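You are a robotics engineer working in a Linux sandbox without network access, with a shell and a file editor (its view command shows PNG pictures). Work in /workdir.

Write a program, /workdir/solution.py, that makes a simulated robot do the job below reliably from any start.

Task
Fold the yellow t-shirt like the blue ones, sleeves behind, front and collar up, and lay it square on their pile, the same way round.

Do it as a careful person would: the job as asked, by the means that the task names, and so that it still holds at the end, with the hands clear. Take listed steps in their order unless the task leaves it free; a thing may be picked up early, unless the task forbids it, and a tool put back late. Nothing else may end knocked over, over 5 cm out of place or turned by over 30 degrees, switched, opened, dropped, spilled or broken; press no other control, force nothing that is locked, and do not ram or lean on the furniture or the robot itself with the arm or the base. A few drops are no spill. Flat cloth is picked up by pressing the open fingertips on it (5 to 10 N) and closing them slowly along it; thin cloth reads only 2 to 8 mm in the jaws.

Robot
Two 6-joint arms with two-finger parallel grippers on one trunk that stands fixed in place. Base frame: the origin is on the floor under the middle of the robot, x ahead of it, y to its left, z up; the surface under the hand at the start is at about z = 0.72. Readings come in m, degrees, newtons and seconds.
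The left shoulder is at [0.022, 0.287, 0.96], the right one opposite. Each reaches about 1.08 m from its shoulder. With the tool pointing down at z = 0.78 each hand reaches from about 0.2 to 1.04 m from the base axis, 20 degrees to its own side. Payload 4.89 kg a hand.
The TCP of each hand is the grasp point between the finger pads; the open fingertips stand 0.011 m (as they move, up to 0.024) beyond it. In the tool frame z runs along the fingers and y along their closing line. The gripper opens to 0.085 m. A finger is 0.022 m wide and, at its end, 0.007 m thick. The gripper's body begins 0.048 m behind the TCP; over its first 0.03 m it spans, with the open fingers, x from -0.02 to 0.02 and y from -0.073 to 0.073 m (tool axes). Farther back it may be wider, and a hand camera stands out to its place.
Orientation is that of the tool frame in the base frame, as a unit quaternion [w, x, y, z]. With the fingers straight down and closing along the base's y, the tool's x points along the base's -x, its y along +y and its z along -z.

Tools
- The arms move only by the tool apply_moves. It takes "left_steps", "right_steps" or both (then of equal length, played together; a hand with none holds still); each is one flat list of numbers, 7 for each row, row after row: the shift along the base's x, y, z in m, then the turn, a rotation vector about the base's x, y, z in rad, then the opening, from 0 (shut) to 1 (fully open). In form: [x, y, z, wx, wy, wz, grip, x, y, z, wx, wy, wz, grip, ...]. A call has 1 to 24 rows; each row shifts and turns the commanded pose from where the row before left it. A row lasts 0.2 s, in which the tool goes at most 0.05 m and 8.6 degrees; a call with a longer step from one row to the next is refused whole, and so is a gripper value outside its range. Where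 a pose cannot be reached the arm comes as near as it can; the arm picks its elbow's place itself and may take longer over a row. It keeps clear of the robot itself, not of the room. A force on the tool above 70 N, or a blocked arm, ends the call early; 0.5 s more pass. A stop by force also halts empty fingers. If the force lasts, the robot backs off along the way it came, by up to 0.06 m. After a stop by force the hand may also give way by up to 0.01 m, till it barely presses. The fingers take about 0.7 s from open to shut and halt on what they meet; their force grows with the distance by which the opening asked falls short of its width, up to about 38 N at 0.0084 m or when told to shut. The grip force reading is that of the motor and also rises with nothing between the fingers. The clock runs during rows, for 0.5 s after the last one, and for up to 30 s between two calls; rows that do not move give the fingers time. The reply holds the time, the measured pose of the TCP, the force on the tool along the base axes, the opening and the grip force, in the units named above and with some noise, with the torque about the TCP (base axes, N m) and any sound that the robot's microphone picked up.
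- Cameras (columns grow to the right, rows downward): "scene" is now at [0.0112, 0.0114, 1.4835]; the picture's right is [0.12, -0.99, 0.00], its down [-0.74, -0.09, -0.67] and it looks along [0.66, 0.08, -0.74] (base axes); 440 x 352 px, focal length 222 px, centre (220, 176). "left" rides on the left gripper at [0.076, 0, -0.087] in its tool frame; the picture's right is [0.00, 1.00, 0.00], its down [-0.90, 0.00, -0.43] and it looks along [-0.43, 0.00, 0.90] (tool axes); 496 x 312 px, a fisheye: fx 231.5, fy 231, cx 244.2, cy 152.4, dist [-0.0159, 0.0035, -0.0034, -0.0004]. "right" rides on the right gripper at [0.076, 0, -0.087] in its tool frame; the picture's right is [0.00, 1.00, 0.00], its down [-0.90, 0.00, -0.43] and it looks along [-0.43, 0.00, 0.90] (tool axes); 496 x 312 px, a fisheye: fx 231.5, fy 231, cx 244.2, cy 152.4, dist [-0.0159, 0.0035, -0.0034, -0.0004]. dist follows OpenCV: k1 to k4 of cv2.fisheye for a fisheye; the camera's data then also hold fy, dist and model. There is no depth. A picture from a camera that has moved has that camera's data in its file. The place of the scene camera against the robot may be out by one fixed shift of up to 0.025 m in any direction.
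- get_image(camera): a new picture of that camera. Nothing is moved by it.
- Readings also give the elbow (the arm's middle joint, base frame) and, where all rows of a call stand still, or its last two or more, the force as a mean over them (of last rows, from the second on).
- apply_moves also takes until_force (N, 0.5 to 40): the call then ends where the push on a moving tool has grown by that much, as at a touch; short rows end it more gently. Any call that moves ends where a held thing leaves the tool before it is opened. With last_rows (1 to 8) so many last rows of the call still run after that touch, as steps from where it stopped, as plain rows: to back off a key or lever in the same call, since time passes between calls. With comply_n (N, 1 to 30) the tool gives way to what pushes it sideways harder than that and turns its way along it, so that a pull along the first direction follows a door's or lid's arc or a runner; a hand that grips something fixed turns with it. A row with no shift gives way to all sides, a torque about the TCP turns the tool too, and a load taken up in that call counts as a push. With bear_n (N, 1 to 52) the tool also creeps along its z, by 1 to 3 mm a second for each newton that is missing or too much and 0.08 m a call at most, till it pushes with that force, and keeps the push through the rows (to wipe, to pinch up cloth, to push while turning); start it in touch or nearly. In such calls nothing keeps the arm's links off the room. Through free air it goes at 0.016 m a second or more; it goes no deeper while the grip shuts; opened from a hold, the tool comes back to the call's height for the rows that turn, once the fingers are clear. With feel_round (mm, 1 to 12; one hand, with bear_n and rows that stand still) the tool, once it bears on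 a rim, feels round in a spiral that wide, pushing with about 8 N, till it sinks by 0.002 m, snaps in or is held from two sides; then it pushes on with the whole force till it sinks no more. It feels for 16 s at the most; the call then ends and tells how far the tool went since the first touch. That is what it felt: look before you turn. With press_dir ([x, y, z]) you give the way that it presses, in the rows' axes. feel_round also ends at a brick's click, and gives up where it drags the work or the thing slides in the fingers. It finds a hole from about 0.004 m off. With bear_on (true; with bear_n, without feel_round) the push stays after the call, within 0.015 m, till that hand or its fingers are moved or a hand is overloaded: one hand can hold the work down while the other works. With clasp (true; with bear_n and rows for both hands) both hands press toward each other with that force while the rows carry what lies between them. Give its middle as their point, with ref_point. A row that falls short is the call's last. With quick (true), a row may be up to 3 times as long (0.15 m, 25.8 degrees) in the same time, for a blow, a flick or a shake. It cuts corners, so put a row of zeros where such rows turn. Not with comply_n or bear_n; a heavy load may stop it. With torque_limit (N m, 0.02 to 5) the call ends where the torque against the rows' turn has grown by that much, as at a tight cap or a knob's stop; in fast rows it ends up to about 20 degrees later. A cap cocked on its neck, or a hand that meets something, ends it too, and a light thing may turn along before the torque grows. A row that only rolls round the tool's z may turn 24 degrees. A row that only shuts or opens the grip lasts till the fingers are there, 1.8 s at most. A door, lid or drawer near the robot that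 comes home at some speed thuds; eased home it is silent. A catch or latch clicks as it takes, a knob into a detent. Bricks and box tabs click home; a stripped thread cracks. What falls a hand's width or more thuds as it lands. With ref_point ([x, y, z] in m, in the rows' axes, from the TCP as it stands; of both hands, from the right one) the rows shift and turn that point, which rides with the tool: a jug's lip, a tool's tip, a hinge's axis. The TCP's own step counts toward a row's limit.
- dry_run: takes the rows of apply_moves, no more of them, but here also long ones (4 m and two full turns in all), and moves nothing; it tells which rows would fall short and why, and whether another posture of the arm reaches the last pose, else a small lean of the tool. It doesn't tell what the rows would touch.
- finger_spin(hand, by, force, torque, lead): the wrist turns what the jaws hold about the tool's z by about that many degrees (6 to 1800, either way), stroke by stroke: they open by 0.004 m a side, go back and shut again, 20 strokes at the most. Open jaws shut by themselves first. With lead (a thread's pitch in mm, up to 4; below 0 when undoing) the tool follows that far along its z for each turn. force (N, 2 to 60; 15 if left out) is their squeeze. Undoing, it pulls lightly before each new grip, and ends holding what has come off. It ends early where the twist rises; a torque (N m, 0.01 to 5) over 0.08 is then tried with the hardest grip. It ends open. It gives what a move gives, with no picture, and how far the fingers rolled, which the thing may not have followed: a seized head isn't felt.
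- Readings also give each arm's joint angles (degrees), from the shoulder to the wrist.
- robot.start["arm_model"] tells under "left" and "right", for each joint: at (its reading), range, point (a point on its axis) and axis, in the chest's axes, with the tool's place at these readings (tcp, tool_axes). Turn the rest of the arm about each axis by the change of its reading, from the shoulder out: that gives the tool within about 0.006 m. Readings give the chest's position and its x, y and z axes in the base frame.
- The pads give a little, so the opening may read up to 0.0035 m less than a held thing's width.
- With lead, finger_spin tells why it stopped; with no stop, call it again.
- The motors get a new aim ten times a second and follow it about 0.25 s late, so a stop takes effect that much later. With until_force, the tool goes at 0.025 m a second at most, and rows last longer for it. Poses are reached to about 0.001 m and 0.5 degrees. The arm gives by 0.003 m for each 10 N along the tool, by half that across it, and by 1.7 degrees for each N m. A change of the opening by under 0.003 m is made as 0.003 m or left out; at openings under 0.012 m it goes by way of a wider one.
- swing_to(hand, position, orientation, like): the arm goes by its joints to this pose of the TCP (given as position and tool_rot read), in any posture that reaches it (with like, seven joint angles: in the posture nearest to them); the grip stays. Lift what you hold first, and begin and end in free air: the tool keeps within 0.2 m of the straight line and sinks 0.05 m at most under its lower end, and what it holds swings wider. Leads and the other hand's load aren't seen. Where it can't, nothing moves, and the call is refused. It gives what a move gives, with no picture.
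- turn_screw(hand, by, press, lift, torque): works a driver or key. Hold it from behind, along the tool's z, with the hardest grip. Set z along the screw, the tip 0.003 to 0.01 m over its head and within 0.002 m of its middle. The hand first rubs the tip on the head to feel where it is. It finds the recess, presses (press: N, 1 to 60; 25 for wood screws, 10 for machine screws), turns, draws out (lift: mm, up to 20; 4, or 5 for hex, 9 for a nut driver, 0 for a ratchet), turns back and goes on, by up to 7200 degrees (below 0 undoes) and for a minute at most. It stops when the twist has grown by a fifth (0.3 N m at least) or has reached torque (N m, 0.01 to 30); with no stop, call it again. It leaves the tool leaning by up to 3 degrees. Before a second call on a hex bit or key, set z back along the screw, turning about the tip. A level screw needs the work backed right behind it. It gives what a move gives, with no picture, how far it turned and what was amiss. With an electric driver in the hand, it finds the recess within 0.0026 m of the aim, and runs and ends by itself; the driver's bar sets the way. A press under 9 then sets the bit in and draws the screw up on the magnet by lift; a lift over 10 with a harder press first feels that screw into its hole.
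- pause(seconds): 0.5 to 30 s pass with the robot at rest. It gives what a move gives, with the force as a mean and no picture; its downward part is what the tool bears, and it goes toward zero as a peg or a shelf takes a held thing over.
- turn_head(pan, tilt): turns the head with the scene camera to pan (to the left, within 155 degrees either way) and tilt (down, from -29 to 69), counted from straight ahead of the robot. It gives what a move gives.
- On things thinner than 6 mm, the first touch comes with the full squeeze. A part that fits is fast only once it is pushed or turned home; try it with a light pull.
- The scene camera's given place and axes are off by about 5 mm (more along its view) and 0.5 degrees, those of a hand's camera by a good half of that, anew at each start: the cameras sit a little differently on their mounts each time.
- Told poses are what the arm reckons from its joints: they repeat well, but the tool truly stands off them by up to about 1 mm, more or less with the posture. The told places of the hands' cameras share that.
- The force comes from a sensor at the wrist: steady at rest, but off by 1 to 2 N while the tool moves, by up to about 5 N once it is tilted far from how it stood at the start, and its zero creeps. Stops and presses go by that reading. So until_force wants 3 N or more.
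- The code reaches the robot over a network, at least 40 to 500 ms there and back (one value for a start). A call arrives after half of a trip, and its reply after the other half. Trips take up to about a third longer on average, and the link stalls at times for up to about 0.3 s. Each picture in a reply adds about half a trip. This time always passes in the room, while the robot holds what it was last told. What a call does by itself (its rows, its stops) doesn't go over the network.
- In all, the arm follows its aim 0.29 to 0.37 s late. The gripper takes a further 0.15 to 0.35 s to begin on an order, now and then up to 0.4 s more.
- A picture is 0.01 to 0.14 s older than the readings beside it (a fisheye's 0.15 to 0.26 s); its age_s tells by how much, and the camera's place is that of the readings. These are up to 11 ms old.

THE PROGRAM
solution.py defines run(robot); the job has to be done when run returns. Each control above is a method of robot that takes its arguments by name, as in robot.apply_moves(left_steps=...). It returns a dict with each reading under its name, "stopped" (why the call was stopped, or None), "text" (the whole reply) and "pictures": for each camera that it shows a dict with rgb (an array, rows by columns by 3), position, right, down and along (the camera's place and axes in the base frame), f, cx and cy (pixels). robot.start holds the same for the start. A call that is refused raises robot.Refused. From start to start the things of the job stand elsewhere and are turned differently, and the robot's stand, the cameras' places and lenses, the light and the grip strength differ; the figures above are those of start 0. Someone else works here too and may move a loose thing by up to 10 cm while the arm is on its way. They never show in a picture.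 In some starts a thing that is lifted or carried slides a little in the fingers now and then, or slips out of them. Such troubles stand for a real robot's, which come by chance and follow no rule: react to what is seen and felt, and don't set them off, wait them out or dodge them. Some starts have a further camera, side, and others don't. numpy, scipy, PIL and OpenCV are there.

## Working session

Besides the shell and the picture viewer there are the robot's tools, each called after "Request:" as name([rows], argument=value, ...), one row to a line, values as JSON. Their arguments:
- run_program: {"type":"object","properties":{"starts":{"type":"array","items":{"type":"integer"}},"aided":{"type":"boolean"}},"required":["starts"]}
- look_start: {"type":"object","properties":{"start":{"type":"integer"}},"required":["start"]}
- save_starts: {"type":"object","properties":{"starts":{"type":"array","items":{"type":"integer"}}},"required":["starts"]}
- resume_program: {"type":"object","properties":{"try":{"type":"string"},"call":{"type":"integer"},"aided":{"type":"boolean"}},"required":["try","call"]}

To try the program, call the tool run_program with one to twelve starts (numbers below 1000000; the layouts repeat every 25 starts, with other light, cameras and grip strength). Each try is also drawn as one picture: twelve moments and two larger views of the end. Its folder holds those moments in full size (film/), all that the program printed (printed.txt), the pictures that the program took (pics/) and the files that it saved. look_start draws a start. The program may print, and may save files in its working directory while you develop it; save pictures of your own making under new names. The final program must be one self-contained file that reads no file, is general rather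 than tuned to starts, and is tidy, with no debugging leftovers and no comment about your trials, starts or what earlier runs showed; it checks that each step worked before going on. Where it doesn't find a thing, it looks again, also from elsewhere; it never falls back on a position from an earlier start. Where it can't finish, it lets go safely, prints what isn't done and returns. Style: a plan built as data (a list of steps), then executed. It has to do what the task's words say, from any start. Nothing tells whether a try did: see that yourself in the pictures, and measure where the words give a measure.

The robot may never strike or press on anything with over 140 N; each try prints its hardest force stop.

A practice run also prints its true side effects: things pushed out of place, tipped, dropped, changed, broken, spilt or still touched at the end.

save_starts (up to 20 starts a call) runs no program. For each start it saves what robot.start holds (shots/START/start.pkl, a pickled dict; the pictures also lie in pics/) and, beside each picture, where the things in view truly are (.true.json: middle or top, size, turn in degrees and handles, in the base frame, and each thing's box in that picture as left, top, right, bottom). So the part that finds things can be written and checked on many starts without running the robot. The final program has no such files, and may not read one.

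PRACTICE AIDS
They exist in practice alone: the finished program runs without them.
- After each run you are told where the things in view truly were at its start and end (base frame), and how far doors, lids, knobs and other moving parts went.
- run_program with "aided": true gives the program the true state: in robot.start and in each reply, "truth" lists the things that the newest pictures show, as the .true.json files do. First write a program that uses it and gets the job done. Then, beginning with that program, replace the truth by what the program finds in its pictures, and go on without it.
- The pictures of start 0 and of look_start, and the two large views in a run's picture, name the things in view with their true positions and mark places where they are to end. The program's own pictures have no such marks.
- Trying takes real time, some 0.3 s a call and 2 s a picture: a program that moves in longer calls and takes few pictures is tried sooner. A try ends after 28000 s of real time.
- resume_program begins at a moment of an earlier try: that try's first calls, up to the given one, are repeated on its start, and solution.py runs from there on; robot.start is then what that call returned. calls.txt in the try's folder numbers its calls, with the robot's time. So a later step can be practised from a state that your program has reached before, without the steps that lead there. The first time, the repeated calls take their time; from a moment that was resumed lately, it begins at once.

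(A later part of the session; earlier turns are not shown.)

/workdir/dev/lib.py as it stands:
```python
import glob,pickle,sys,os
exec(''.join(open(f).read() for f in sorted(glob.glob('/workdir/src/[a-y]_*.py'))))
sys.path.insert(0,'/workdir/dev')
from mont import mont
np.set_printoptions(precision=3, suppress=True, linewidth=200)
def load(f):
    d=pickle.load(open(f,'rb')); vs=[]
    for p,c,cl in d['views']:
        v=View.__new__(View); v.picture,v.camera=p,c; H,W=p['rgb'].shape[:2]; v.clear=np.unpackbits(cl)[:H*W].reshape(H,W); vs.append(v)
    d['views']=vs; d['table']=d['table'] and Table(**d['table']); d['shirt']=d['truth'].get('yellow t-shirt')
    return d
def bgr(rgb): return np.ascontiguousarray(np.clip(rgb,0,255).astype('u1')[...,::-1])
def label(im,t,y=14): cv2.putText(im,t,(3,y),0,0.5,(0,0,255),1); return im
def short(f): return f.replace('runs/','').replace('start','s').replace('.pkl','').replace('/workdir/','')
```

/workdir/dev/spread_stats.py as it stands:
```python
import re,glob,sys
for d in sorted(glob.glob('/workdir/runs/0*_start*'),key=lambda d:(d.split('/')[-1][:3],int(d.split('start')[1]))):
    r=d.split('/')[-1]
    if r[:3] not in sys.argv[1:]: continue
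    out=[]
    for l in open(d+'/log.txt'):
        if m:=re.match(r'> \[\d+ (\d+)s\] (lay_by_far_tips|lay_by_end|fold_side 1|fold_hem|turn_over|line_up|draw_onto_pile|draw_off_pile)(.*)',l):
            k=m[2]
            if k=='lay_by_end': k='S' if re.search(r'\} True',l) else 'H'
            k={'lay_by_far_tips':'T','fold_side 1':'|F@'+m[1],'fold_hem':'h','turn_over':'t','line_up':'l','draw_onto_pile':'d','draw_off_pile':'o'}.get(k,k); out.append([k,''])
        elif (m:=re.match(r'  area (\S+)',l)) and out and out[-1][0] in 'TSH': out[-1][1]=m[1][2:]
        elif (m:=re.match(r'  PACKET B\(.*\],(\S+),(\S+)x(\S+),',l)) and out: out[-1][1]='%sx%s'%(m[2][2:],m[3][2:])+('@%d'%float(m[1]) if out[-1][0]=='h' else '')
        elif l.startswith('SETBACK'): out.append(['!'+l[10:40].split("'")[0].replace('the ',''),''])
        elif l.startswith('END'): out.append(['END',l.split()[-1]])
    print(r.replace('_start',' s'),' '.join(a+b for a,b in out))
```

```bash
cd /workdir && ls runs | tail -15 && python3 dev/spread_stats.py 043 2>&1 | tail -40
```

```text
042_start85
042_start86
042_start87
043_start53
043_start57
043_start59
043_start60
043_start62
043_start66
043_start78
043_start84
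043_start85
043_start86
043_start87
043_start91
043 s53 T115 H138 |F@100 h175x205@-178 t182x222 l184x218 d192x228 !shirt does not lie square  o194x222 l !shirt is not folded neatly T077 S132 H133 |F@359 h183x214@-176 t END420.4
043 s57 T111 H139 S136 |F@118 h173x215@-20 t172x232 l174x226 d186x219 !shirt is not folded neatly o185x221 l185x222 d187x224 !shirt is not folded neatly o192x218 l191x219 d190x218 !shirt does not lie square  o195x219 l193x220 d192x216 !shirt does not lie square  o197x217 l197x219 d END420.8
043 s59 T047 T053 T090 S126 H137 |F@275 h168x218@-158 t182x232 l185x234 d191x236 END394.3
043 s60 T090 S132 H121 T091 T085 T080 T102 H134 H137 S138 |F@368 END422.4
043 s62 T079 S081 T092 S126 T074 T062 T082 S106 T092 S END420.2
043 s66 T083 S121 H138 S130 |F@143 h179x212@35 t189x235 l192x236 d211x235 !shirt does not lie square  o226x227 l !shirt is not folded neatly T079 T088 S128 |F@419 END422.6
043 s78 T114 H139 S138 H133 H134 S136 H135 |F@206 h186x213@-176 t196x223 l198x220 d204x231 !shirt does not lie square  o205x227 l210x225 !folded shirt would not sli T051 END421.1
043 s84 T094 T093 H136 S131 H137 |F@193 h182x213@-161 t187x223 l188x225 d193x231 END307.6
043 s85 T114 H132 S134 |F@136 h170x210@-19 t181x233 l183x228 d193x230 END279.5
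043 s86 T123 H143 |F@110 h175x205@156 t188x222 l !shirt is not folded neatly T084 T082 S134 H143 |F@387 END422.3
043 s87 T079 S130 |F@109 h169x216@-18 t176x238 l189x233 d175x216 !shirt is not folded neatly o178x217 l !shirt is not folded neatly T046 T102 S125 T END420.4
043 s91 T086 S129 |F@103 h164x209@37 t171x233 l171x240 d173x239 !shirt does not lie square  o189x233 l189x235 d185x229 END281.7
```

```bash
cd /workdir && cat src/e_plans.py
```

```text
# ---------------------------------------------------------------- judging the shirt

def face_up(match):
    return max(score for name, score in match.strokes.items() if "front neck" in name) > 0.3


def side_reach(sheet, shirt, side, y):
    """How far the cloth reaches to one side of the shirt's middle line."""
    return sheet.extent(shirt.place(0, y), side * left_of(shirt.ahead))


def shoulders_free(sheet, yoke):
    """Whether both shoulder seams lie on the outline, with the sleeves joining on."""
    return yoke.score > 0.6 and sheet.area > 0.055 and all(
        yoke.strokes["shoulder", side] > 0.45 and norm(sheet.outline - yoke.place(side * SHOULDER[0], SHOULDER[1])).min() < 0.014
        for side in (1, -1))


def middle_at(sheet, shirt, ys):
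    """How far the middle of the cloth lies to the left of the shirt's middle line, at these distances from the collar."""
    return np.median([side_reach(sheet, shirt, 1, y) - side_reach(sheet, shirt, -1, y) for y in ys]) / 2


def shirt_frame(neck, waist):
    ahead = unit(neck - waist)
    return Frame(neck + NECK[1] * ahead, ahead)


def hem_line(sheet, shirt):
    """How far the cloth reaches from the collar, at some places across the body."""
    return np.array([sheet.extent(shirt.place(x, 0), -shirt.ahead) for x in (-0.09, -0.03, 0.03, 0.09)])


def flat_shirt(sheet, yoke):
    """The shirt's frame if its body lies spread out and smooth, else None; sleeves and hem may be turned in."""
    shirt = shirt_frame(yoke.place(*NECK), yoke.place(middle_at(sheet, yoke, (0.28, WAIST, 0.34)), WAIST))
    panel = shirt.place(*np.meshgrid(np.linspace(-0.1, 0.1, 40), np.linspace(0.04, 0.35, 62)))
    reach = [side_reach(sheet, shirt, side, y) for side in (1, -1) for y in (0.11, 0.15, 0.22, 0.28, 0.34)]
    hem = hem_line(sheet, shirt)
    spread = (yoke.score > 0.63 and yoke.strokes["collar"] > 0.55 and shirt.ahead @ yoke.ahead > 0.985
              and LENGTH - 0.048 < hem.min() and hem.max() < min(LENGTH + 0.029, hem.min() + 0.035)
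              and sheet.creases(panel) < 0.022 and min(reach) > HALF_WIDTH - 0.024)
    return shirt if spread else None


def shoulder_grips(yoke, table, covered):
    """Grips on the shoulders' tips; or nearer the collar, if the tips may be covered or hang over the table's edge."""
    tips, inner = ([Grip(yoke.place(side * x, y), -yoke.ahead, bite) for side in (1, -1)]
                   for x, y, bite in ((*SHOULDER, 0.03), (0.082, 0.019, 0.024)))
    tips_margin, inner_margin = (min(table.margin(grip.edge) for grip in grips) for grips in (tips, inner))
    return pair_up(inner if covered or tips_margin < min(0.005, inner_margin - 0.01) else tips)


def end_grips(sheet, frame, xs, y, **style):
    """Two grips, at these x, on the cloth's end beyond `y`."""
    starts = [frame.place(x, y) for x in xs]
    return pair_up([Grip(start - sheet.extent(start, -frame.ahead) * frame.ahead, frame.ahead, **style) for start in starts])


def hem_grips(sheet, tail):
    """Grips on the hem's corners: across the hem if it faces the robot, else from the sides."""
    if tail.ahead @ tail.place(*HEM) > 0:
        xs = [side * np.clip(side_reach(sheet, tail, side, LENGTH - 0.025) - 0.018, 0.095, HALF_WIDTH - 0.026) for side in (1, -1)]
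        return end_grips(sheet, tail, xs, LENGTH - 0.06)
    return pair_up([Grip(tail.place(side * HALF_WIDTH, LENGTH - 0.025), -side * left_of(tail.ahead)) for side in (1, -1)])


def can_take(grips):
    spots = {hand: grip.edge for hand, grip in grips.items()}
    return pair_effort(spots) < 1.6 and splay_needed(spots, 0.03) < 1


def side_effort(shirt, side, hand):
    """How awkward it is to fold a side with its cuff in this hand and its hem in the other."""
    holds = {hand: CUFF, OTHER[hand]: SIDE_END}
    edges, ends = ({hand: shirt.place(side * (x + share * (0.2 - 2 * x)), y) for hand, (x, y) in holds.items()} for share in (0, 1))
    return sum(pinch_effort(hand, edges[hand], -side * left_of(shirt.ahead)) + effort(hand, ends[hand]) for hand in HANDS) + sum(
        15 * over(np.abs(wrap(bearing(spots["left"] - spots["right"]) - np.pi / 2)), 1.92) for spots in (edges, ends))


def lone_effort(shirt, side, hand):
    """How awkward it is to fold a side with one hand, which makes a less even crease than two."""
    return 1.5 + sum(pinch_effort(hand, shirt.place(side * x, y), -side * left_of(shirt.ahead)) for x, y in (CUFF, SIDE_END))


def folding_effort(shirt):
    """How awkward it is to fold shirts that lie flat at these places."""
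    cost = sum(np.min([way(shirt, side, hand) for way in (side_effort, lone_effort) for hand in HANDS], 0) for side in (1, -1))
    options = []
    for side in (1, -1):
        hem, collar, fold = ({hand: shirt.place(side * SIDE[hand] * 0.068, y) for hand in HANDS} for y in (LENGTH, 0.02, 0.21))
        options.append(pair_effort(hem) + 0.5 * pair_effort(collar) + pair_effort(fold, 0.1) + 0.5 * sum(
            pinch_effort(hand, spots[hand], shirt.ahead) for hand in HANDS for spots in (hem, fold)))
    return cost + np.minimum(*options)


def crowding(shirt, table, pile):
    """How badly the table's edge and the pile get in the way of shirts that lie flat at these places."""
    cost = sum(60 * over(0.1, pile.distance(shirt.place(0, y))) for y in (0.11, 0.22, 0.33))
    for side in (1, -1):
        for x, y in ((0.05, 0.0), *SLEEVE[1:3], (HALF_WIDTH, 0.3), (HALF_WIDTH, LENGTH)):
            room = room_at(shirt.place(side * x, y), table, pile)
            cost += 30 * over(0.01, room) + 0.5 * over(0.06, room)
    return cost


def plan_room(table, pile, sheet):
    """How far to its left the pile has to go to leave a place for folding; mostly not at all."""
    middles, aheads = Grid(np.array([0.6, 0.0]), 0.5, 0.025).xy.reshape(-1, 1, 2), heading(np.radians(np.arange(0, 360, 10)))
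    middles = middles[table.margin(middles[:, 0]) > 0.12]
    shirts = Frame(middles + LENGTH / 2 * aheads, aheads)
    efforts = folding_effort(shirts)

    def cost(shift):
        moved = replace(pile, origin=pile.place(shift, 0))
        swept = replace(pile, origin=pile.place(shift / 2, 0), width=pile.width + abs(shift))
        beyond = moved.place(np.sign(shift) * (pile.width / 2 + 0.04), 0)
        bother = (4.5 + 3 * min(effort(hand, beyond) for hand in HANDS) + 60 * over(0.16, table.margin(moved.origin))
                  + 200 * over(0.01, swept.distance(sheet.points).min()))
        return (efforts + crowding(shirts, table, moved)).min() + (shift != 0) * bother

    return min(np.arange(-9, 10) * 0.04, key=cost)


def faults(sheet, packet, pile):
    """What keeps a folded shirt from looking like those on the pile."""
    collar = Tracer(sheet).find(FOLDED_NECKLINE, NECK, packet.ahead, slack=0.15)
    x, y = packet.local(collar.place(*NECK))
    top = packet.place(*np.meshgrid(np.linspace(-0.07, 0.07, 30), np.linspace(-0.02, 0.09, 24)))
    tests = {"its size is off": max(abs(packet.width - pile.width), abs(packet.length - pile.length - 0.002)) > 0.023,
             "something sticks out": packet.distance(sheet.outline).max() > 0.015,
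             "it is not square": sheet.area < 0.885 * packet.width * packet.length,
             "its top is creased": sheet.creases(top) > 0.033,
             "its collar does not show in the middle": not face_up(collar) or abs(x) > 0.02 or y > -0.06}
    return [fault for fault, found in tests.items() if found]


def blue_showing(sheet, packet):
    """Whether the pile stands out from under the folded shirt."""
    outside = packet.distance(sheet.grid.xy)
    return ((blueness(sheet.rgb) > 0.2) & (outside > 0.022) & (outside < 0.1)).sum() * sheet.grid.cell ** 2 > 0.00015


# ---------------------------------------------------------------- the way onto the pile

TOW_LENGTH = 0.16


@dataclass
class Aim:
    """A shirt is towed by its fold, `inset` from a corner. It falls short `aside` and `along`,
    and trails turned by `slew` from the line through its middle."""
    side: int
    inset: float
    slew: float
    along: float
    aside: float = 0.008

    def hitch(self, packet):
        return packet.place(self.side * (packet.width / 2 - self.inset), packet.length / 2)

    def course(self, packet):
        return bearing(self.hitch(packet) - packet.origin) + self.side * self.slew

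    def correct(self, packet, pile):
        x, y = pile.local(packet.place(self.side * 0.065, 0.08))
        self.aside += 0.6 * np.clip(0.065 - self.side * x, -0.02, 0.02)
        self.along += 0.6 * np.clip(0.08 - y, -0.02, 0.02)
        self.slew += 0.5 * np.clip(self.side * wrap(bearing(pile.ahead) - bearing(packet.ahead)), -0.15, 0.15)


def plan_approach(cell, packet, hand, aim):
    """Where the folded shirt has to lie to be drawn onto the pile with this aim: frame and cost.

    Best is straight behind the pile; where that is out of reach it starts from further round."""
    goal = replace(packet, origin=cell.pile.origin, ahead=cell.pile.ahead)
    lead = aim.hitch(goal) - goal.origin
    swing, gap, veer = (values.ravel() for values in np.meshgrid(
        np.radians(np.arange(-100, 101, 5)), np.arange(0.06, 0.22, 0.015), np.radians(np.arange(-60, 61, 5))))
    tip = goal.origin - lead - gap[:, None] * heading(bearing(lead) + swing)
    course = heading(bearing(lead) + veer)
    start = replace(packet, origin=tip - norm(lead) * course, ahead=heading(bearing(goal.ahead) + veer))
    lean = over(lean_needed(hand, tip), 0)
    knuckle = tip + 0.02 * course - 0.2 * over(lean, 0.1)[:, None] * outward(hand, tip)
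    astray = dot(tip - aim.hitch(goal), left_of(heading(aim.course(goal))))
    cost = (2 * veer ** 2 + 40 * astray ** 2 + 2 * gap + pinch_effort(hand, tip, -course) + 4 * lean ** 2
            + effort(hand, tip - 0.08 * course) + 40 * over(0.03, cell.pile.distance(knuckle)) - 8 * aim.inset)
    for x in (-0.5, 0, 0.5):
        for y in (-0.5, 0, 0.5):
            cost += 30 * over(0.0, cell.room(start.place(x * packet.width, y * packet.length)))
    best = cost.argmin()
    return replace(start, origin=start.origin[best], ahead=start.ahead[best]), cost[best]


def plan_retreat(cell, packet, hand, aims):
    """With which of these aims the shirt is drawn off the pile, and to which frame."""
    options = []
    for aim in aims:
        corner = aim.hitch(packet)
        for turn in np.radians(np.arange(-80, 81, 5)):
            way = heading(bearing(corner - packet.origin) + turn)
            tip = corner + 0.33 * way
            goal = replace(packet, origin=tip - norm(corner - packet.origin) * way, ahead=heading(bearing(packet.ahead) + turn))
            cost = (turn ** 2 + effort(hand, tip) + effort(hand, goal.origin) + pinch_effort(hand, corner, unit(packet.origin - corner))
                    + 30 * over(0.02, cell.table.margin(tip)) + 30 * over(0.1, cell.room(goal.origin)) - 8 * aim.inset)
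            options.append((cost, aim, goal))
    return min(options, key=lambda option: option[0])[1:]


def plan_slide(cell, hand, packet, start):
    """The spot to press, the stops on its way and their cost: turn while clear of the pile, then go straight."""
    inset = np.clip(radius(hand, start.origin) - 0.9, 0, 0.06)
    pressed = start.local(start.origin - inset * outward(hand, start.origin))
    spot, end = packet.place(*pressed), start.place(*pressed)
    via = Grid(packet.origin, 0.6, 0.03).xy.reshape(-1, 2)
    cost = norm(via - packet.origin) + norm(via - start.origin) + 0.5 * over(0.3, norm(via - packet.origin)) * 0.2
    for share in np.linspace(0.2, 1, 5):
        turning, going = packet.origin + share * (via - packet.origin), start.origin + share * (via - start.origin)
        cost += 20 * (over(0.165, cell.pile.distance(turning)) + over(0.1, cell.table.margin(turning))
                      + over(radius(hand, turning), 0.88) + over(0.38, np.minimum(radius(hand, turning), radius(hand, going))))
        for x, y in ((-1, -1), (-1, 0), (-1, 1), (0, -1), (0, 1), (1, -1), (1, 0), (1, 1)):
            rim = going + start.place(x * packet.width / 2, y * packet.length / 2) - start.origin
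            cost += 20 * (over(0.015, cell.pile.distance(rim)) + over(-0.03, cell.table.margin(rim)))
    turn = wrap(bearing(start.ahead) - bearing(packet.ahead))
    return spot, [(via[cost.argmin()] + end - start.origin, turn), (end, turn)], cost.min()


def plan_tow(hand, begin, first, end, last):
    """The path for a held corner after which the shirt, trailing like a cart, has turned from one bearing to another."""
    lead, tail, steer_in, steer_out = (values.reshape(-1, 1) for values in np.meshgrid(
        *[[0.04, 0.08, 0.13, 0.19, 0.25]] * 2, np.radians(np.arange(-50, 51, 10)), np.radians(np.arange(-40, 41, 2.5))))
    s = np.linspace(0, 1, 30)[:, None]
    paths = ((1 - s) ** 3 * begin + 3 * s * (1 - s) ** 2 * (begin + lead[..., None] * heading(first + steer_in))
             + 3 * s ** 2 * (1 - s) * (end - tail[..., None] * heading(last + steer_out)) + s ** 3 * end)
    steps = np.diff(paths, axis=1)
    lengths, ways, courses = norm(steps), bearing(steps), np.full(paths.shape[:2], first)
    for i in range(len(s) - 1):
        courses[:, i + 1] = courses[:, i] + np.sin(ways[:, i] - courses[:, i]) * lengths[:, i] / TOW_LENGTH
    steering = wrap(ways - courses[:, :-1])
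    best = (0.3 * lengths.sum(1) + ((steering ** 2 + 4 * steering ** 4) * lengths).sum(1)
            + 60 * wrap(courses[:, -1] - last) ** 2 + 20 * over(radius(hand, paths).max(1), 1.0)).argmin()
    run = np.concatenate([[0], np.cumsum(lengths[best])])
    stations = np.linspace(0, run[-1], int(run[-1] / 0.025) + 2)
    path = np.stack([np.interp(stations, run, values) for values in paths[best].T], -1)
    return stations, path, np.interp(stations, run, courses[best])
```

```bash
cd /workdir && cat src/f_job.py src/z_run.py
```

```text
# ---------------------------------------------------------------- the job

FOLDED_WIDTH = 0.935
PATIENCE = 1000


class Job(Cell):
    """The steps of the job. Each one looks at what it has done, and raises a Setback if that will not do."""

    def __init__(self, robot):
        super().__init__(robot)
        self.shirt = self.packet = self.hand = self.aim = self.pile_home = None
        self.aims = [Aim(side, *style) for side in (1, -1) for style in ((0.04, 0.06, 0.015), (0.0, 0.14, 0.011))]

    def has_time(self):
        return self.arms.reading["t"] < PATIENCE

    # ---- finding things

    def scan(self, find, views=()):
        """Find something in the given views, or else by turning the head about."""
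        views, found = list(views), None
        for pan in (None, 0, -45, 45, -90, 90):
            if pan is not None:
                self.arms.reading = self.robot.turn_head(pan=pan, tilt=45)
                views += self.shoot("scene")
            found = find(views) if views else None
            if found is not None:
                break
        return found, views

    def survey(self):
        """Find the shirt, the table and the pile."""
        first = [] if self.sheet else [View(self.robot.start["pictures"][camera], camera, self.robot.start)
                                       for camera in ("scene", *HANDS)]
        heap, views = self.scan(find_yellow, first)
        if heap is None:
            raise Setback("the yellow shirt is nowhere to be seen")
        close = self.look(heap, HANDS, 0.52)
        if self.pile is None:
            self.table, views = self.scan(lambda views: find_table(views, heap), views + close)
        if self.table is None:
            raise Setback("the table's edges are not to be seen")
        self.sheet = Sheet(close, heap, self.table, 0.015)
        if self.pile is None:
            self.find_pile(views)

    def find_pile(self, views=()):
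        spot, _ = self.scan(lambda views: find_blue(views, self.table), views)
        for height in (0.38, 0.48) if spot is not None else ():
            hand = self.best_hand(spot)
            views = [view for aside in (-0.11, 0.0) for view in self.look(spot, [hand], height, aside)]
            if len(views) == 2 and (pile := measure_pile(views[1], spot, pile_height(views, spot), self.table)):
                self.pile = pile
                return
        raise Setback("the pile of blue shirts is not to be seen")

    def recover(self):
        """Let go, look at the shirt and the pile anew, and take a shirt that lies on the pile off it."""
        self.release_all()
        if self.pile:
            try:
                self.see(self.sheet.centre)
            except Setback:
                self.survey()
            if self.pile.distance(self.sheet.centre) < -0.03 and self.sheet.area < 0.06:
                self.draw_off_pile()
            if self.pile.distance(self.sheet.outline).min() > 0.01:
                self.check_pile()

    # ---- spreading the shirt out

    def make_room(self):
        """Push the pile aside for the time being, if it takes up the only place that both hands reach."""
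        if self.pile_home is None and (shift := plan_room(self.table, self.pile, self.sheet)):
            self.pile_home = self.pile.origin
            self.push_pile(shift)
            self.check_pile()
            self.see(self.sheet.centre)

    def spread_out(self):
        """Hang the shirt from one end and lay it down, till it lies flat and face down where it can be folded."""
        holds = [None, None]
        while self.has_time():
            tracer = Tracer(self.sheet)
            yoke = tracer.find(YOKE, NECK)
            free = shoulders_free(self.sheet, yoke)
            self.shirt = flat_shirt(self.sheet, yoke)
            if self.shirt and not face_up(yoke) and self.awkwardness(self.shirt) < (10.5 if holds[-1] else 3.0):
                return
            tail = self.shirt or tracer.find(TAIL, HEM, yoke.ahead if free else None)
            ends = {"shoulders": free and shoulder_grips(yoke, self.table, "shoulders" in holds and self.sheet.area < 0.09),
                    "hem": (self.shirt or tail.score > (0.5 if self.sheet.area > 0.085 else 0.6)) and hem_grips(self.sheet, tail)}
            ends = {end: grips for end, grips in ends.items()
                    if grips and can_take(grips) and holds[-2:] != [end, end] and None in holds[-6:]}
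            end = min(ends, key=lambda end: sum(radius(hand, grip.edge) for hand, grip in ends[end].items()), default=None)
            holds.append(end)
            if end:
                self.lay_by_end(ends[end], end == "shoulders", shake=not free)
            else:
                self.lay_by_far_tips(holds[2:].count(None) - 1)
        raise Setback("the shirt would not lie flat")

    def awkwardness(self, shirt):
        return folding_effort(shirt) + crowding(shirt, self.table, self.pile)

    def lay_by_end(self, grips, collar_first, shake):
        """Hang the shirt from both corners of one end, and lay it down with that end away from the robot."""
        spots = {hand: grip.spot for hand, grip in grips.items()}
        line = spots["left"] - spots["right"]
        half = norm(line) / 2 + 0.002 + 0.011 * abs(unit(line) @ grips["left"].inward)
        drop = 0.03 + SHOULDER[1] * collar_first

        def wish(ends, ways):
            shirt = Frame(ends + drop * ways, ways) if collar_first else Frame(ends - (LENGTH - drop) * ways, -ways)
            return self.awkwardness(shirt) + 30 * sum(over(spare, self.table.margin(shirt.place(side * x, y))) for side in (1, -1)
                                                      for x, y, spare in ((HALF_WIDTH, LENGTH, 0.03), (*CUFF, 0.01)))

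        lay = self.plan_lay({hand: SIDE[hand] * half for hand in HANDS}, LENGTH - drop, HALF_WIDTH, wish, self.sheet.centre)
        self.pinch({hand: replace(grip, turn=self.turn_for(lay, spots)) for hand, grip in grips.items()})
        self.hoist(lay)
        if shake:
            self.shake(HANDS)
        self.lay_down(lay)
        self.let_go(HANDS, dict.fromkeys(HANDS, WIPE * lay.way))
        self.see(lay.end - 0.42 * lay.hang * lay.way)

    def far_tip(self, origin, hands):
        """The hand and the grip for the tip of the outline that is farthest from a point and within reach."""
        outline = self.sheet.outline
        worth = np.array([norm(outline - origin) - 0.02 * effort(hand, outline) - 0.005 * radius(hand, outline)
                          - 2 * over(0.0, self.room(outline)) for hand in hands])
        i, j = np.unravel_index(worth.argmax(), worth.shape)
        return hands[i], Grip(outline[j], self.sheet.inward(outline[j]), 0.035, top=0.02 if self.sheet.area > 0.036 else 0.04)

    def trail(self, origin, hang, wish, shake):
        """Hang the shirt from its tip farthest from a point, and lay it out long."""
        hand, grip = self.far_tip(origin, HANDS)
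        lay = self.plan_lay({hand: 0.0}, hang, 0.13, lambda ends, ways: wish(hand, ends, ends - hang * ways), self.sheet.centre)
        self.pinch({hand: grip})
        self.hoist(lay)
        if shake:
            self.shake([hand])
        self.lay_down(lay)
        self.check_hold([hand])
        return hand, lay

    def lay_by_far_tips(self, repeats):
        """What hangs lowest is a corner: find two corners that way, and spread the shirt between them.

        A repeat begins at one of the near tips, which hung free the last time, and shakes the shirt out."""
        centre = self.sheet.centre
        origin = centre + 0.3 * (repeats > 0) * heading(bearing(centre) + 0.5 * np.sin(2.4 * (repeats - 1)))
        if self.sheet.area < 0.07:
            hand, lay = self.trail(origin, 0.42, lambda hand, ends, lows: 2 * np.minimum(
                *(effort(either, lows + 0.05 * outward(either, lows)) for either in HANDS)), repeats > 0)
            self.let_go([hand])
            origin = lay.end
            self.see(lay.end - 0.18 * lay.way, level=0.01)
        hand, lay = self.trail(origin, 0.47, lambda hand, ends, lows: 2 * pair_effort(
            {hand: ends, OTHER[hand]: lows + 0.06 * outward(OTHER[hand], lows)}), repeats > 0)
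        self.see(lay.end - 0.34 * lay.way, [OTHER[hand]], 0.42, 0.01)
        other, grip = self.far_tip(lay.end, [OTHER[hand]])
        self.pinch({other: grip})
        half = norm(grip.spot - lay.end) / 2 - 0.005
        lay = self.plan_lay({hand: SIDE[hand] * half for hand in HANDS}, 0.31, 0.2, lambda ends, ways: sum(
            effort(hand, ends - 0.26 * ways + 0.08 * outward(hand, ends - 0.26 * ways)) for hand in HANDS), self.sheet.centre)
        self.hoist(lay)
        if all(map(self.arms.holds, HANDS)):
            lay = self.pull_taut(lay)
        self.lay_down(lay)
        self.let_go(HANDS)
        self.see(lay.end - 0.12 * lay.way)

    # ---- folding

    def see_in_place(self, flat_sides=()):
        """Look at the shirt and follow a small shift of it, by its collar and by the sides that still lie flat."""
        shirt = self.shirt
        before = {side: side_reach(self.sheet, shirt, side, WAIST) for side in flat_sides}
        self.see(shirt.place(0, LENGTH / 2), level=0.006)
        neck = Tracer(self.sheet).find(NECKLINE, NECK, shirt.ahead, slack=0.15).place(*NECK)
        shifts = [side * (side_reach(self.sheet, shirt, side, WAIST) - reach) for side, reach in before.items()]
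        waist = shirt.place(np.mean(shifts or middle_at(self.sheet, shirt, [WAIST])), WAIST)
        if max(norm(neck - shirt.place(*NECK)), norm(waist - shirt.place(0, WAIST))) > 0.045:
            raise Setback("the shirt has shifted")
        self.shirt = shirt_frame(neck, waist)

    def fold_side(self, side, first):
        """Fold a sleeve and its side of the body onto the back, by the cuff and the hem's corner: at once, or in turn."""
        shirt, half = self.shirt, FOLDED_WIDTH * self.pile.width / 2
        length = min(hem_line(self.sheet, shirt).mean(), LENGTH)
        corner = next((y for y in np.arange(length - 0.035, 0.34, -0.01)
                       if side_reach(self.sheet, shirt, side, y + 0.01) > side_reach(self.sheet, shirt, side, WAIST) - 0.012
                       and self.table.margin(shirt.place(side * HALF_WIDTH, y)) > 0.01), 0.34)

        def grips(holds):
            return {hand: Grip(shirt.place(side * side_reach(self.sheet, shirt, side, y), y), -side * left_of(shirt.ahead),
                               0.026 if y < WAIST else 0.02) for hand, y in holds.items()}

        def fold(holds, spring=0.0):
            creases = {hand: half - 0.006 - spring + (not first) * (half - side_reach(self.sheet, shirt, -side, y)) / 2
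                       for hand, y in holds.items()}
            self.pinch(grips(holds))
            throws = {}
            for hand in holds:
                x, y = shirt.local(self.arms.position(hand)[:2])
                target = shirt.place(side * (2 * creases[hand] + 0.006) - x, y)
                throws[hand] = Throw(target, 0.012 if first else 0.019) if y < WAIST else Throw(target, 0.012, 0.015)
            self.fold_over(throws, 0.22)

        cuff_hand, lone_hand = (min(HANDS, key=lambda hand: way(shirt, side, hand)) for way in (side_effort, lone_effort))
        both = {cuff_hand: CUFF[1], OTHER[cuff_hand]: corner}
        if side_effort(shirt, side, cuff_hand) < lone_effort(shirt, side, lone_hand) and self.can_pinch(grips(both)):
            fold(both)
        else:
            fold({lone_hand: min(corner, 0.375)}, 0.002)
            self.see(shirt.place(0, LENGTH / 2), level=0.006)
            fold({lone_hand: CUFF[1]}, 0.008)
        self.see_in_place([-side] if first else [])
        edge = np.array([side_reach(self.sheet, self.shirt, side, y) for y in np.arange(0.06, length - 0.025, 0.02)])
        if np.abs(edge - half).max() > 0.035:
            raise Setback("the side did not fold straight")

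    def fold_hem(self):
        """Bring the hem up to just behind the shoulders."""
        shirt = self.shirt
        low, high = (middle_at(self.sheet, shirt, ys) for ys in ((0.34, 0.36, 0.38), (0.06, 0.1, 0.14, 0.18)))
        self.pinch(end_grips(self.sheet, shirt, (low - 0.066, low + 0.066), 0.3, bite=0.035, top=0.025))
        held = {hand: shirt.local(self.arms.position(hand)[:2]) for hand in HANDS}
        lag = 0.015 * (1 + shirt.ahead @ unit(shirt.origin))  # an edge that is carried away from the robot falls shorter
        self.fold_over({hand: Throw(shirt.place(x + high - low, 2 * self.pile.length + 0.004 - lag - y), 0.025)
                        for hand, (x, y) in held.items()}, 0.34)
        self.see_packet(shirt.place(high, 0.11), shirt.ahead, HANDS)
        if abs(self.packet.length - self.pile.length) > 0.045:
            raise Setback("the hem did not come up to the collar")

    def see_packet(self, target, ahead, hands, base=0.0):
        self.see(target, hands, 0.38 + base, 0.008 + base)
        box = fit_box(self.sheet.grid, self.sheet.mask, ahead)
        if box.width > box.length + 0.02:
            box = fit_box(self.sheet.grid, self.sheet.mask, Tracer(self.sheet).find(FOLDED_NECKLINE, NECK).ahead)
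        _, y = box.local(self.sheet.outline)
        self.packet = replace(box, origin=box.place(0, (y.min() + y.max()) / 2), length=np.ptp(y))

    def turn_over(self):
        """Hang the folded shirt from the corners of its fold and lay it front up."""
        packet, hand = self.packet, self.best_hand(self.pile.origin)
        half = max(packet.width / 2 - 0.022, 0.066)
        grips = end_grips(self.sheet, packet, (-half, half), 0.0, bite=0.035, rake=0.1, top=0.035)

        def wish(ends, ways):
            middle = ends - 0.08 * ways
            return (0.5 * np.abs(wrap(bearing(ways) - bearing(packet.ahead))) + 10 * over(radius(hand, middle), 0.84)
                    + 10 * over(0.18, self.pile.distance(middle)))

        lay = self.plan_lay({hand: (half + 0.002) * np.sign(packet.local(grip.edge)[0]) for hand, grip in grips.items()},
                            0.2, 0.11, wish, packet.origin)
        turn = self.turn_for(lay, {hand: grip.spot for hand, grip in grips.items()})
        self.pinch({hand: replace(grip, turn=turn) for hand, grip in grips.items()}, lay.splay)
        self.hoist(lay)
        self.lay_down(lay, 0.025)
        self.check_hold(HANDS)
        self.let_go(HANDS, dict.fromkeys(HANDS, WIPE * lay.way))
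        self.see_packet(lay.end - 0.08 * lay.way, -lay.way, [hand])

    def check_neat(self):
        if found := faults(self.sheet, self.packet, self.pile):
            raise Setback("the shirt is not folded neatly: " + ", ".join(found))

    # ---- onto the pile

    def check_pile(self):
        """Look at the pile again, since it may have been moved."""
        old = self.pile
        views = self.look(old.origin, [self.best_hand(old.origin)], 0.38)
        if views and (pile := measure_pile(views[0], old.origin, old.height, self.table)):
            self.pile = pile
        else:
            self.find_pile()
        self.pile = replace(old, origin=self.pile.origin, ahead=self.pile.ahead * np.sign(self.pile.ahead @ old.ahead))

    def line_up(self):
        """Slide the folded shirt to where a straight pull on a corner of its fold takes it onto the pile."""
        self.check_neat()
        self.check_pile()
        self.hand = hand = self.best_hand(self.pile.origin)
        options = []
        for aim in self.aims:
            start, cost = plan_approach(self, self.packet, hand, aim)
            options.append((cost + plan_slide(self, hand, self.packet, start)[2], aim, start))
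        _, self.aim, start = min(options, key=lambda option: option[0])
        for _ in range(3):
            self.slide(hand, *plan_slide(self, hand, self.packet, start)[:2])
            self.see_packet(start.origin, start.ahead, [hand])
            if norm(self.packet.origin - start.origin) < 0.025 and self.packet.ahead @ start.ahead > 0.985:
                return
        raise Setback("the folded shirt would not slide into line")

    def tow(self, hand, aim, goal, heights):
        """Pull the folded shirt to a frame by a corner of its fold, at heights that go by the way done and left."""
        packet = self.packet
        lead, turn = unit(aim.hitch(packet) - packet.origin), wrap(bearing(goal.ahead) - bearing(packet.ahead))
        edge = packet.origin + self.sheet.extent(packet.origin, lead, 0.012) * lead
        self.pinch({hand: Grip(edge, -lead, 0.04, rake=0.12, top=0.03, turn=turn)})
        held, first = self.arms.pose[hand], aim.course(packet)
        stations, path, courses = plan_tow(hand, held.position[:2], first, goal.place(*packet.local(held.position[:2])), first + turn)
        rise, levels = np.minimum(stations / 0.1, 1), heights(stations, stations[-1] - stations)
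        self.arms.move(*({hand: dict(position=at(path[i], levels[i]), yaw=held.yaw + courses[i] - first,
                                     tilt=held.tilt + rise[i] * (-0.2 * heading(courses[i]) - held.tilt))}
                         for i in range(1, len(path))))
        self.check_hold([hand])
        self.let_go([hand], {hand: 0.022 * heading(courses[-1])})

    def draw_onto_pile(self):
        """Lift the leading corner over the pile, so that the rest follows smoothly, and set it on the pile's corner."""
        pile, aim = self.pile, self.aim
        self.tow(self.hand, aim, Frame(pile.place(aim.side * aim.aside, aim.along), pile.ahead),
                 lambda done, left: 0.02 + np.minimum(done / 0.1, 1) * (pile.height + np.minimum(0.055, 1.7 * left + 0.004)))

    def draw_off_pile(self):
        hand, pile = self.best_hand(self.pile.origin), self.pile
        self.see_packet(pile.origin, pile.ahead, [hand], pile.height)
        aim, goal = plan_retreat(self, self.packet, hand, self.aims)
        self.tow(hand, aim, goal, lambda done, left: 0.02 + np.minimum(left / 0.15, 1) * (pile.height + 0.015))
        self.see_packet(goal.origin, goal.ahead, [hand])

    def check_stack(self):
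        """Compare the shirt's edges and corners with the pile's; a miss corrects the aim for the next try."""
        pile = self.pile
        self.see_packet(pile.origin, pile.ahead, [self.hand], pile.height)
        self.check_neat()
        half, signs = np.array([pile.width, pile.length]) / 2, np.array([(-1, -1), (-1, 1), (1, 1), (1, -1)])
        outline = np.transpose(pile.local(self.sheet.outline))
        corners = np.transpose(pile.local(self.packet.place(*(signs * [self.packet.width, self.packet.length] / 2).T)))
        if np.abs([outline.max(0) - half, outline.min(0) + half, *(corners - signs * half)]).max() > 0.022:
            self.aim.correct(self.packet, pile)
            raise Setback("the shirt does not lie square on the pile")
        if blue_showing(self.sheet, self.packet):
            raise Setback("the pile has been moved")

    def put_pile_back(self):
        for _ in range(3):
            if self.pile_home is None or abs(shift := self.pile.local(self.pile_home)[0]) < 0.02:
                return
            self.push_pile(shift)
            self.see_packet(self.pile.origin, self.pile.ahead, [self.hand], self.pile.height)
            self.pile = replace(self.pile, origin=self.packet.origin, ahead=self.packet.ahead)
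            self.check_neat()
        raise Setback("the pile would not go back to its place")


@dataclass
class Step:
    """`again_from` names the step to go back to after a setback."""
    name: str
    action: Callable
    arguments: tuple = ()
    again_from: str = "make room if need be"


PLAN = [
    Step("find the shirt and the pile", Job.survey, again_from="find the shirt and the pile"),
    Step("make room if need be", Job.make_room),
    Step("spread the shirt out", Job.spread_out),
    Step("fold the first sleeve behind", Job.fold_side, (1, True)),
    Step("fold the second sleeve behind", Job.fold_side, (-1, False)),
    Step("fold the hem up", Job.fold_hem),
    Step("turn the shirt front up", Job.turn_over),
    Step("line it up beside the pile", Job.line_up),
    Step("draw it onto the pile", Job.draw_onto_pile),
    Step("see that it lies square", Job.check_stack, again_from="line it up beside the pile"),
    Step("leave the pile in its place", Job.put_pile_back),
]


MOST_SETBACKS = 14


def run(robot):
    job, names = Job(robot), [step.name for step in PLAN]
    index, setbacks, recovered = 0, 0, True
    while index < len(PLAN) and setbacks <= MOST_SETBACKS and (recovered or job.has_time()):
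        step = PLAN[index]
        try:
            if not recovered:
                job.recover()
                recovered = True
            step.action(job, *step.arguments)
            index += 1
        except Setback as setback:
            print(f"Could not {step.name}: {setback}.")
            index, setbacks, recovered = names.index(step.again_from), setbacks + 1, False
    if index < len(PLAN):
        job.release_all()
        print("Not done: " + "; ".join(names[index:]) + ".")
    else:
        print("The yellow shirt lies folded on the pile.")
```

```bash
cd /workdir && cat dev/t_final.py; python3 dev/t_final.py runs/043_*/v*check_stack.pkl 2>&1 | tail -40
```

```text
exec(open('/workdir/dev/lib.py').read())
for f in sys.argv[1:]:
    d=load(f); t=d['truth']; top=max((v for k,v in t.items() if k.startswith('pile')),key=lambda v:v['centre'][2]); P=Frame(np.array(top['centre'][:2]),heading(np.radians(top['yaw']+90)))
    m=Box(**d['pile']); sh=Sheet(d['views'],d['centre'],d['table'],d['level']); b=fit_box(sh.grid,sh.mask,m.ahead); y=d['shirt']
    L=lambda p:np.round(np.array(P.local(np.array(p[:2])))*1000).astype(int); x,yy=P.local(sh.outline)
    print(short(f)[:9],'pile',L(m.origin),'%.1f'%np.degrees(wrap(bearing(m.ahead)-bearing(P.ahead))),'%.3f %.3f h%.3f'%(m.width,m.length,m.height),'| box',L(b.origin),'%.1f'%np.degrees(wrap(bearing(b.ahead)-bearing(P.ahead))),'%.3f %.3f'%(b.width,b.length),'ext x',np.round([x.min()*1e3,x.max()*1e3]),'y',np.round([yy.min()*1e3,yy.max()*1e3]),'| true mid',L(y['centre']),'neck',L(y['neck']),'hem',*[(*L(c),round(c[2]*1e3-762)) for c in y['own_corners'][:2]],'top',round(y['top_z']*1e3-762))
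043_s53/v pile [3 1] -1.1 0.191 0.231 h0.033 | box [-11  -1] -5.8 0.192 0.215 ext x [-113.   89.] y [-122.  112.] | true mid [-10   7] neck [ -27 -105] hem (np.int64(33), np.int64(-104), 8) (np.int64(-60), np.int64(-86), 11) top 37
043_s57/v pile [16 -4] 1.5 0.192 0.229 h0.036 | box [-2 -2] -6.6 0.186 0.213 ext x [-100.   95.] y [-118.  113.] | true mid [-1  6] neck [ -29 -109] hem (np.int64(29), np.int64(-98), 10) (np.int64(-72), np.int64(-71), 3) top 45
043_s57/v pile [15  0] 0.2 0.192 0.229 h0.036 | box [3 2] -8.9 0.187 0.210 ext x [-97. 104.] y [-112.  116.] | true mid [2 9] neck [ -24 -102] hem (np.int64(25), np.int64(-98), 8) (np.int64(-85), np.int64(-72), 5) top 43
043_s57/v pile [15  0] 0.3 0.192 0.229 h0.036 | box [3 0] -8.6 0.190 0.210 ext x [-99. 106.] y [-114.  114.] | true mid [2 6] neck [ -21 -103] hem (np.int64(20), np.int64(-102), 9) (np.int64(-84), np.int64(-80), 7) top 40
043_s57/v pile [16 -1] 0.6 0.192 0.229 h0.036 | box [ 3 -6] -7.4 0.192 0.208 ext x [-100.  106.] y [-122.  106.] | true mid [4 0] neck [ -19 -102] hem (np.int64(21), np.int64(-110), 9) (np.int64(-80), np.int64(-92), 7) top 40
043_s59/v pile [4 2] -0.7 0.189 0.229 h0.036 | box [-3  7] -3.6 0.191 0.223 ext x [-101.   95.] y [-112.  123.] | true mid [-2 15] neck [ -11 -105] hem (np.int64(33), np.int64(-85), 11) (np.int64(-44), np.int64(-71), 9) top 32
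043_s66/v pile [2 0] -0.1 0.189 0.230 h0.033 | box [-5  2] -3.2 0.211 0.229 ext x [-113.  104.] y [-118.  120.] | true mid [-4 11] neck [ -30 -112] hem (np.int64(87), np.int64(-79), 5) (np.int64(-38), np.int64(-65), 8) top 35
043_s78/v pile [2 0] -1.3 0.189 0.231 h0.039 | box [-8 -1] -6.8 0.204 0.217 ext x [-118.   94.] y [-123.  114.] | true mid [-8 10] neck [ -11 -106] hem (np.int64(12), np.int64(-102), 9) (np.int64(-62), np.int64(-77), 8) top 38
043_s84/v pile [-2 -3] -0.2 0.190 0.230 h0.033 | box [-9 -3] -3.6 0.193 0.220 ext x [-108.   91.] y [-122.  112.] | true mid [-4  9] neck [  -5 -110] hem (np.int64(21), np.int64(-90), 4) (np.int64(-48), np.int64(-76), 13) top 35
043_s85/v pile [3 2] -0.1 0.195 0.232 h0.033 | box [-6  4] -4.2 0.193 0.218 ext x [-105.   95.] y [-119.  118.] | true mid [ 3 11] neck [ -21 -101] hem (np.int64(39), np.int64(-94), 9) (np.int64(-29), np.int64(-81), 11) top 36
043_s87/v pile [7 4] 0.3 0.190 0.228 h0.039 | box [  4 -14] -11.4 0.175 0.172 ext x [-106.   97.] y [-116.  112.] | true mid [-9 19] neck [ -26 -101] hem (np.int64(46), np.int64(-80), 6) (np.int64(-52), np.int64(-54), 15) top 37
043_s91/v pile [ 3 -4] -0.2 0.188 0.230 h0.039 | box [-10   6] -5.0 0.173 0.220 ext x [-98.  90.] y [-117.  120.] | true mid [-7 20] neck [-12 -95] hem (np.int64(50), np.int64(-67), 4) (np.int64(-43), np.int64(-59), 8) top 37
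043_s91/v pile [ 3 -4] -0.3 0.188 0.230 h0.039 | box [6 4] -1.2 0.185 0.215 ext x [-90. 108.] y [-115.  113.] | true mid [ 6 15] neck [  5 -96] hem (np.int64(58), np.int64(-81), 6) (np.int64(-35), np.int64(-70), 9) top 33
```

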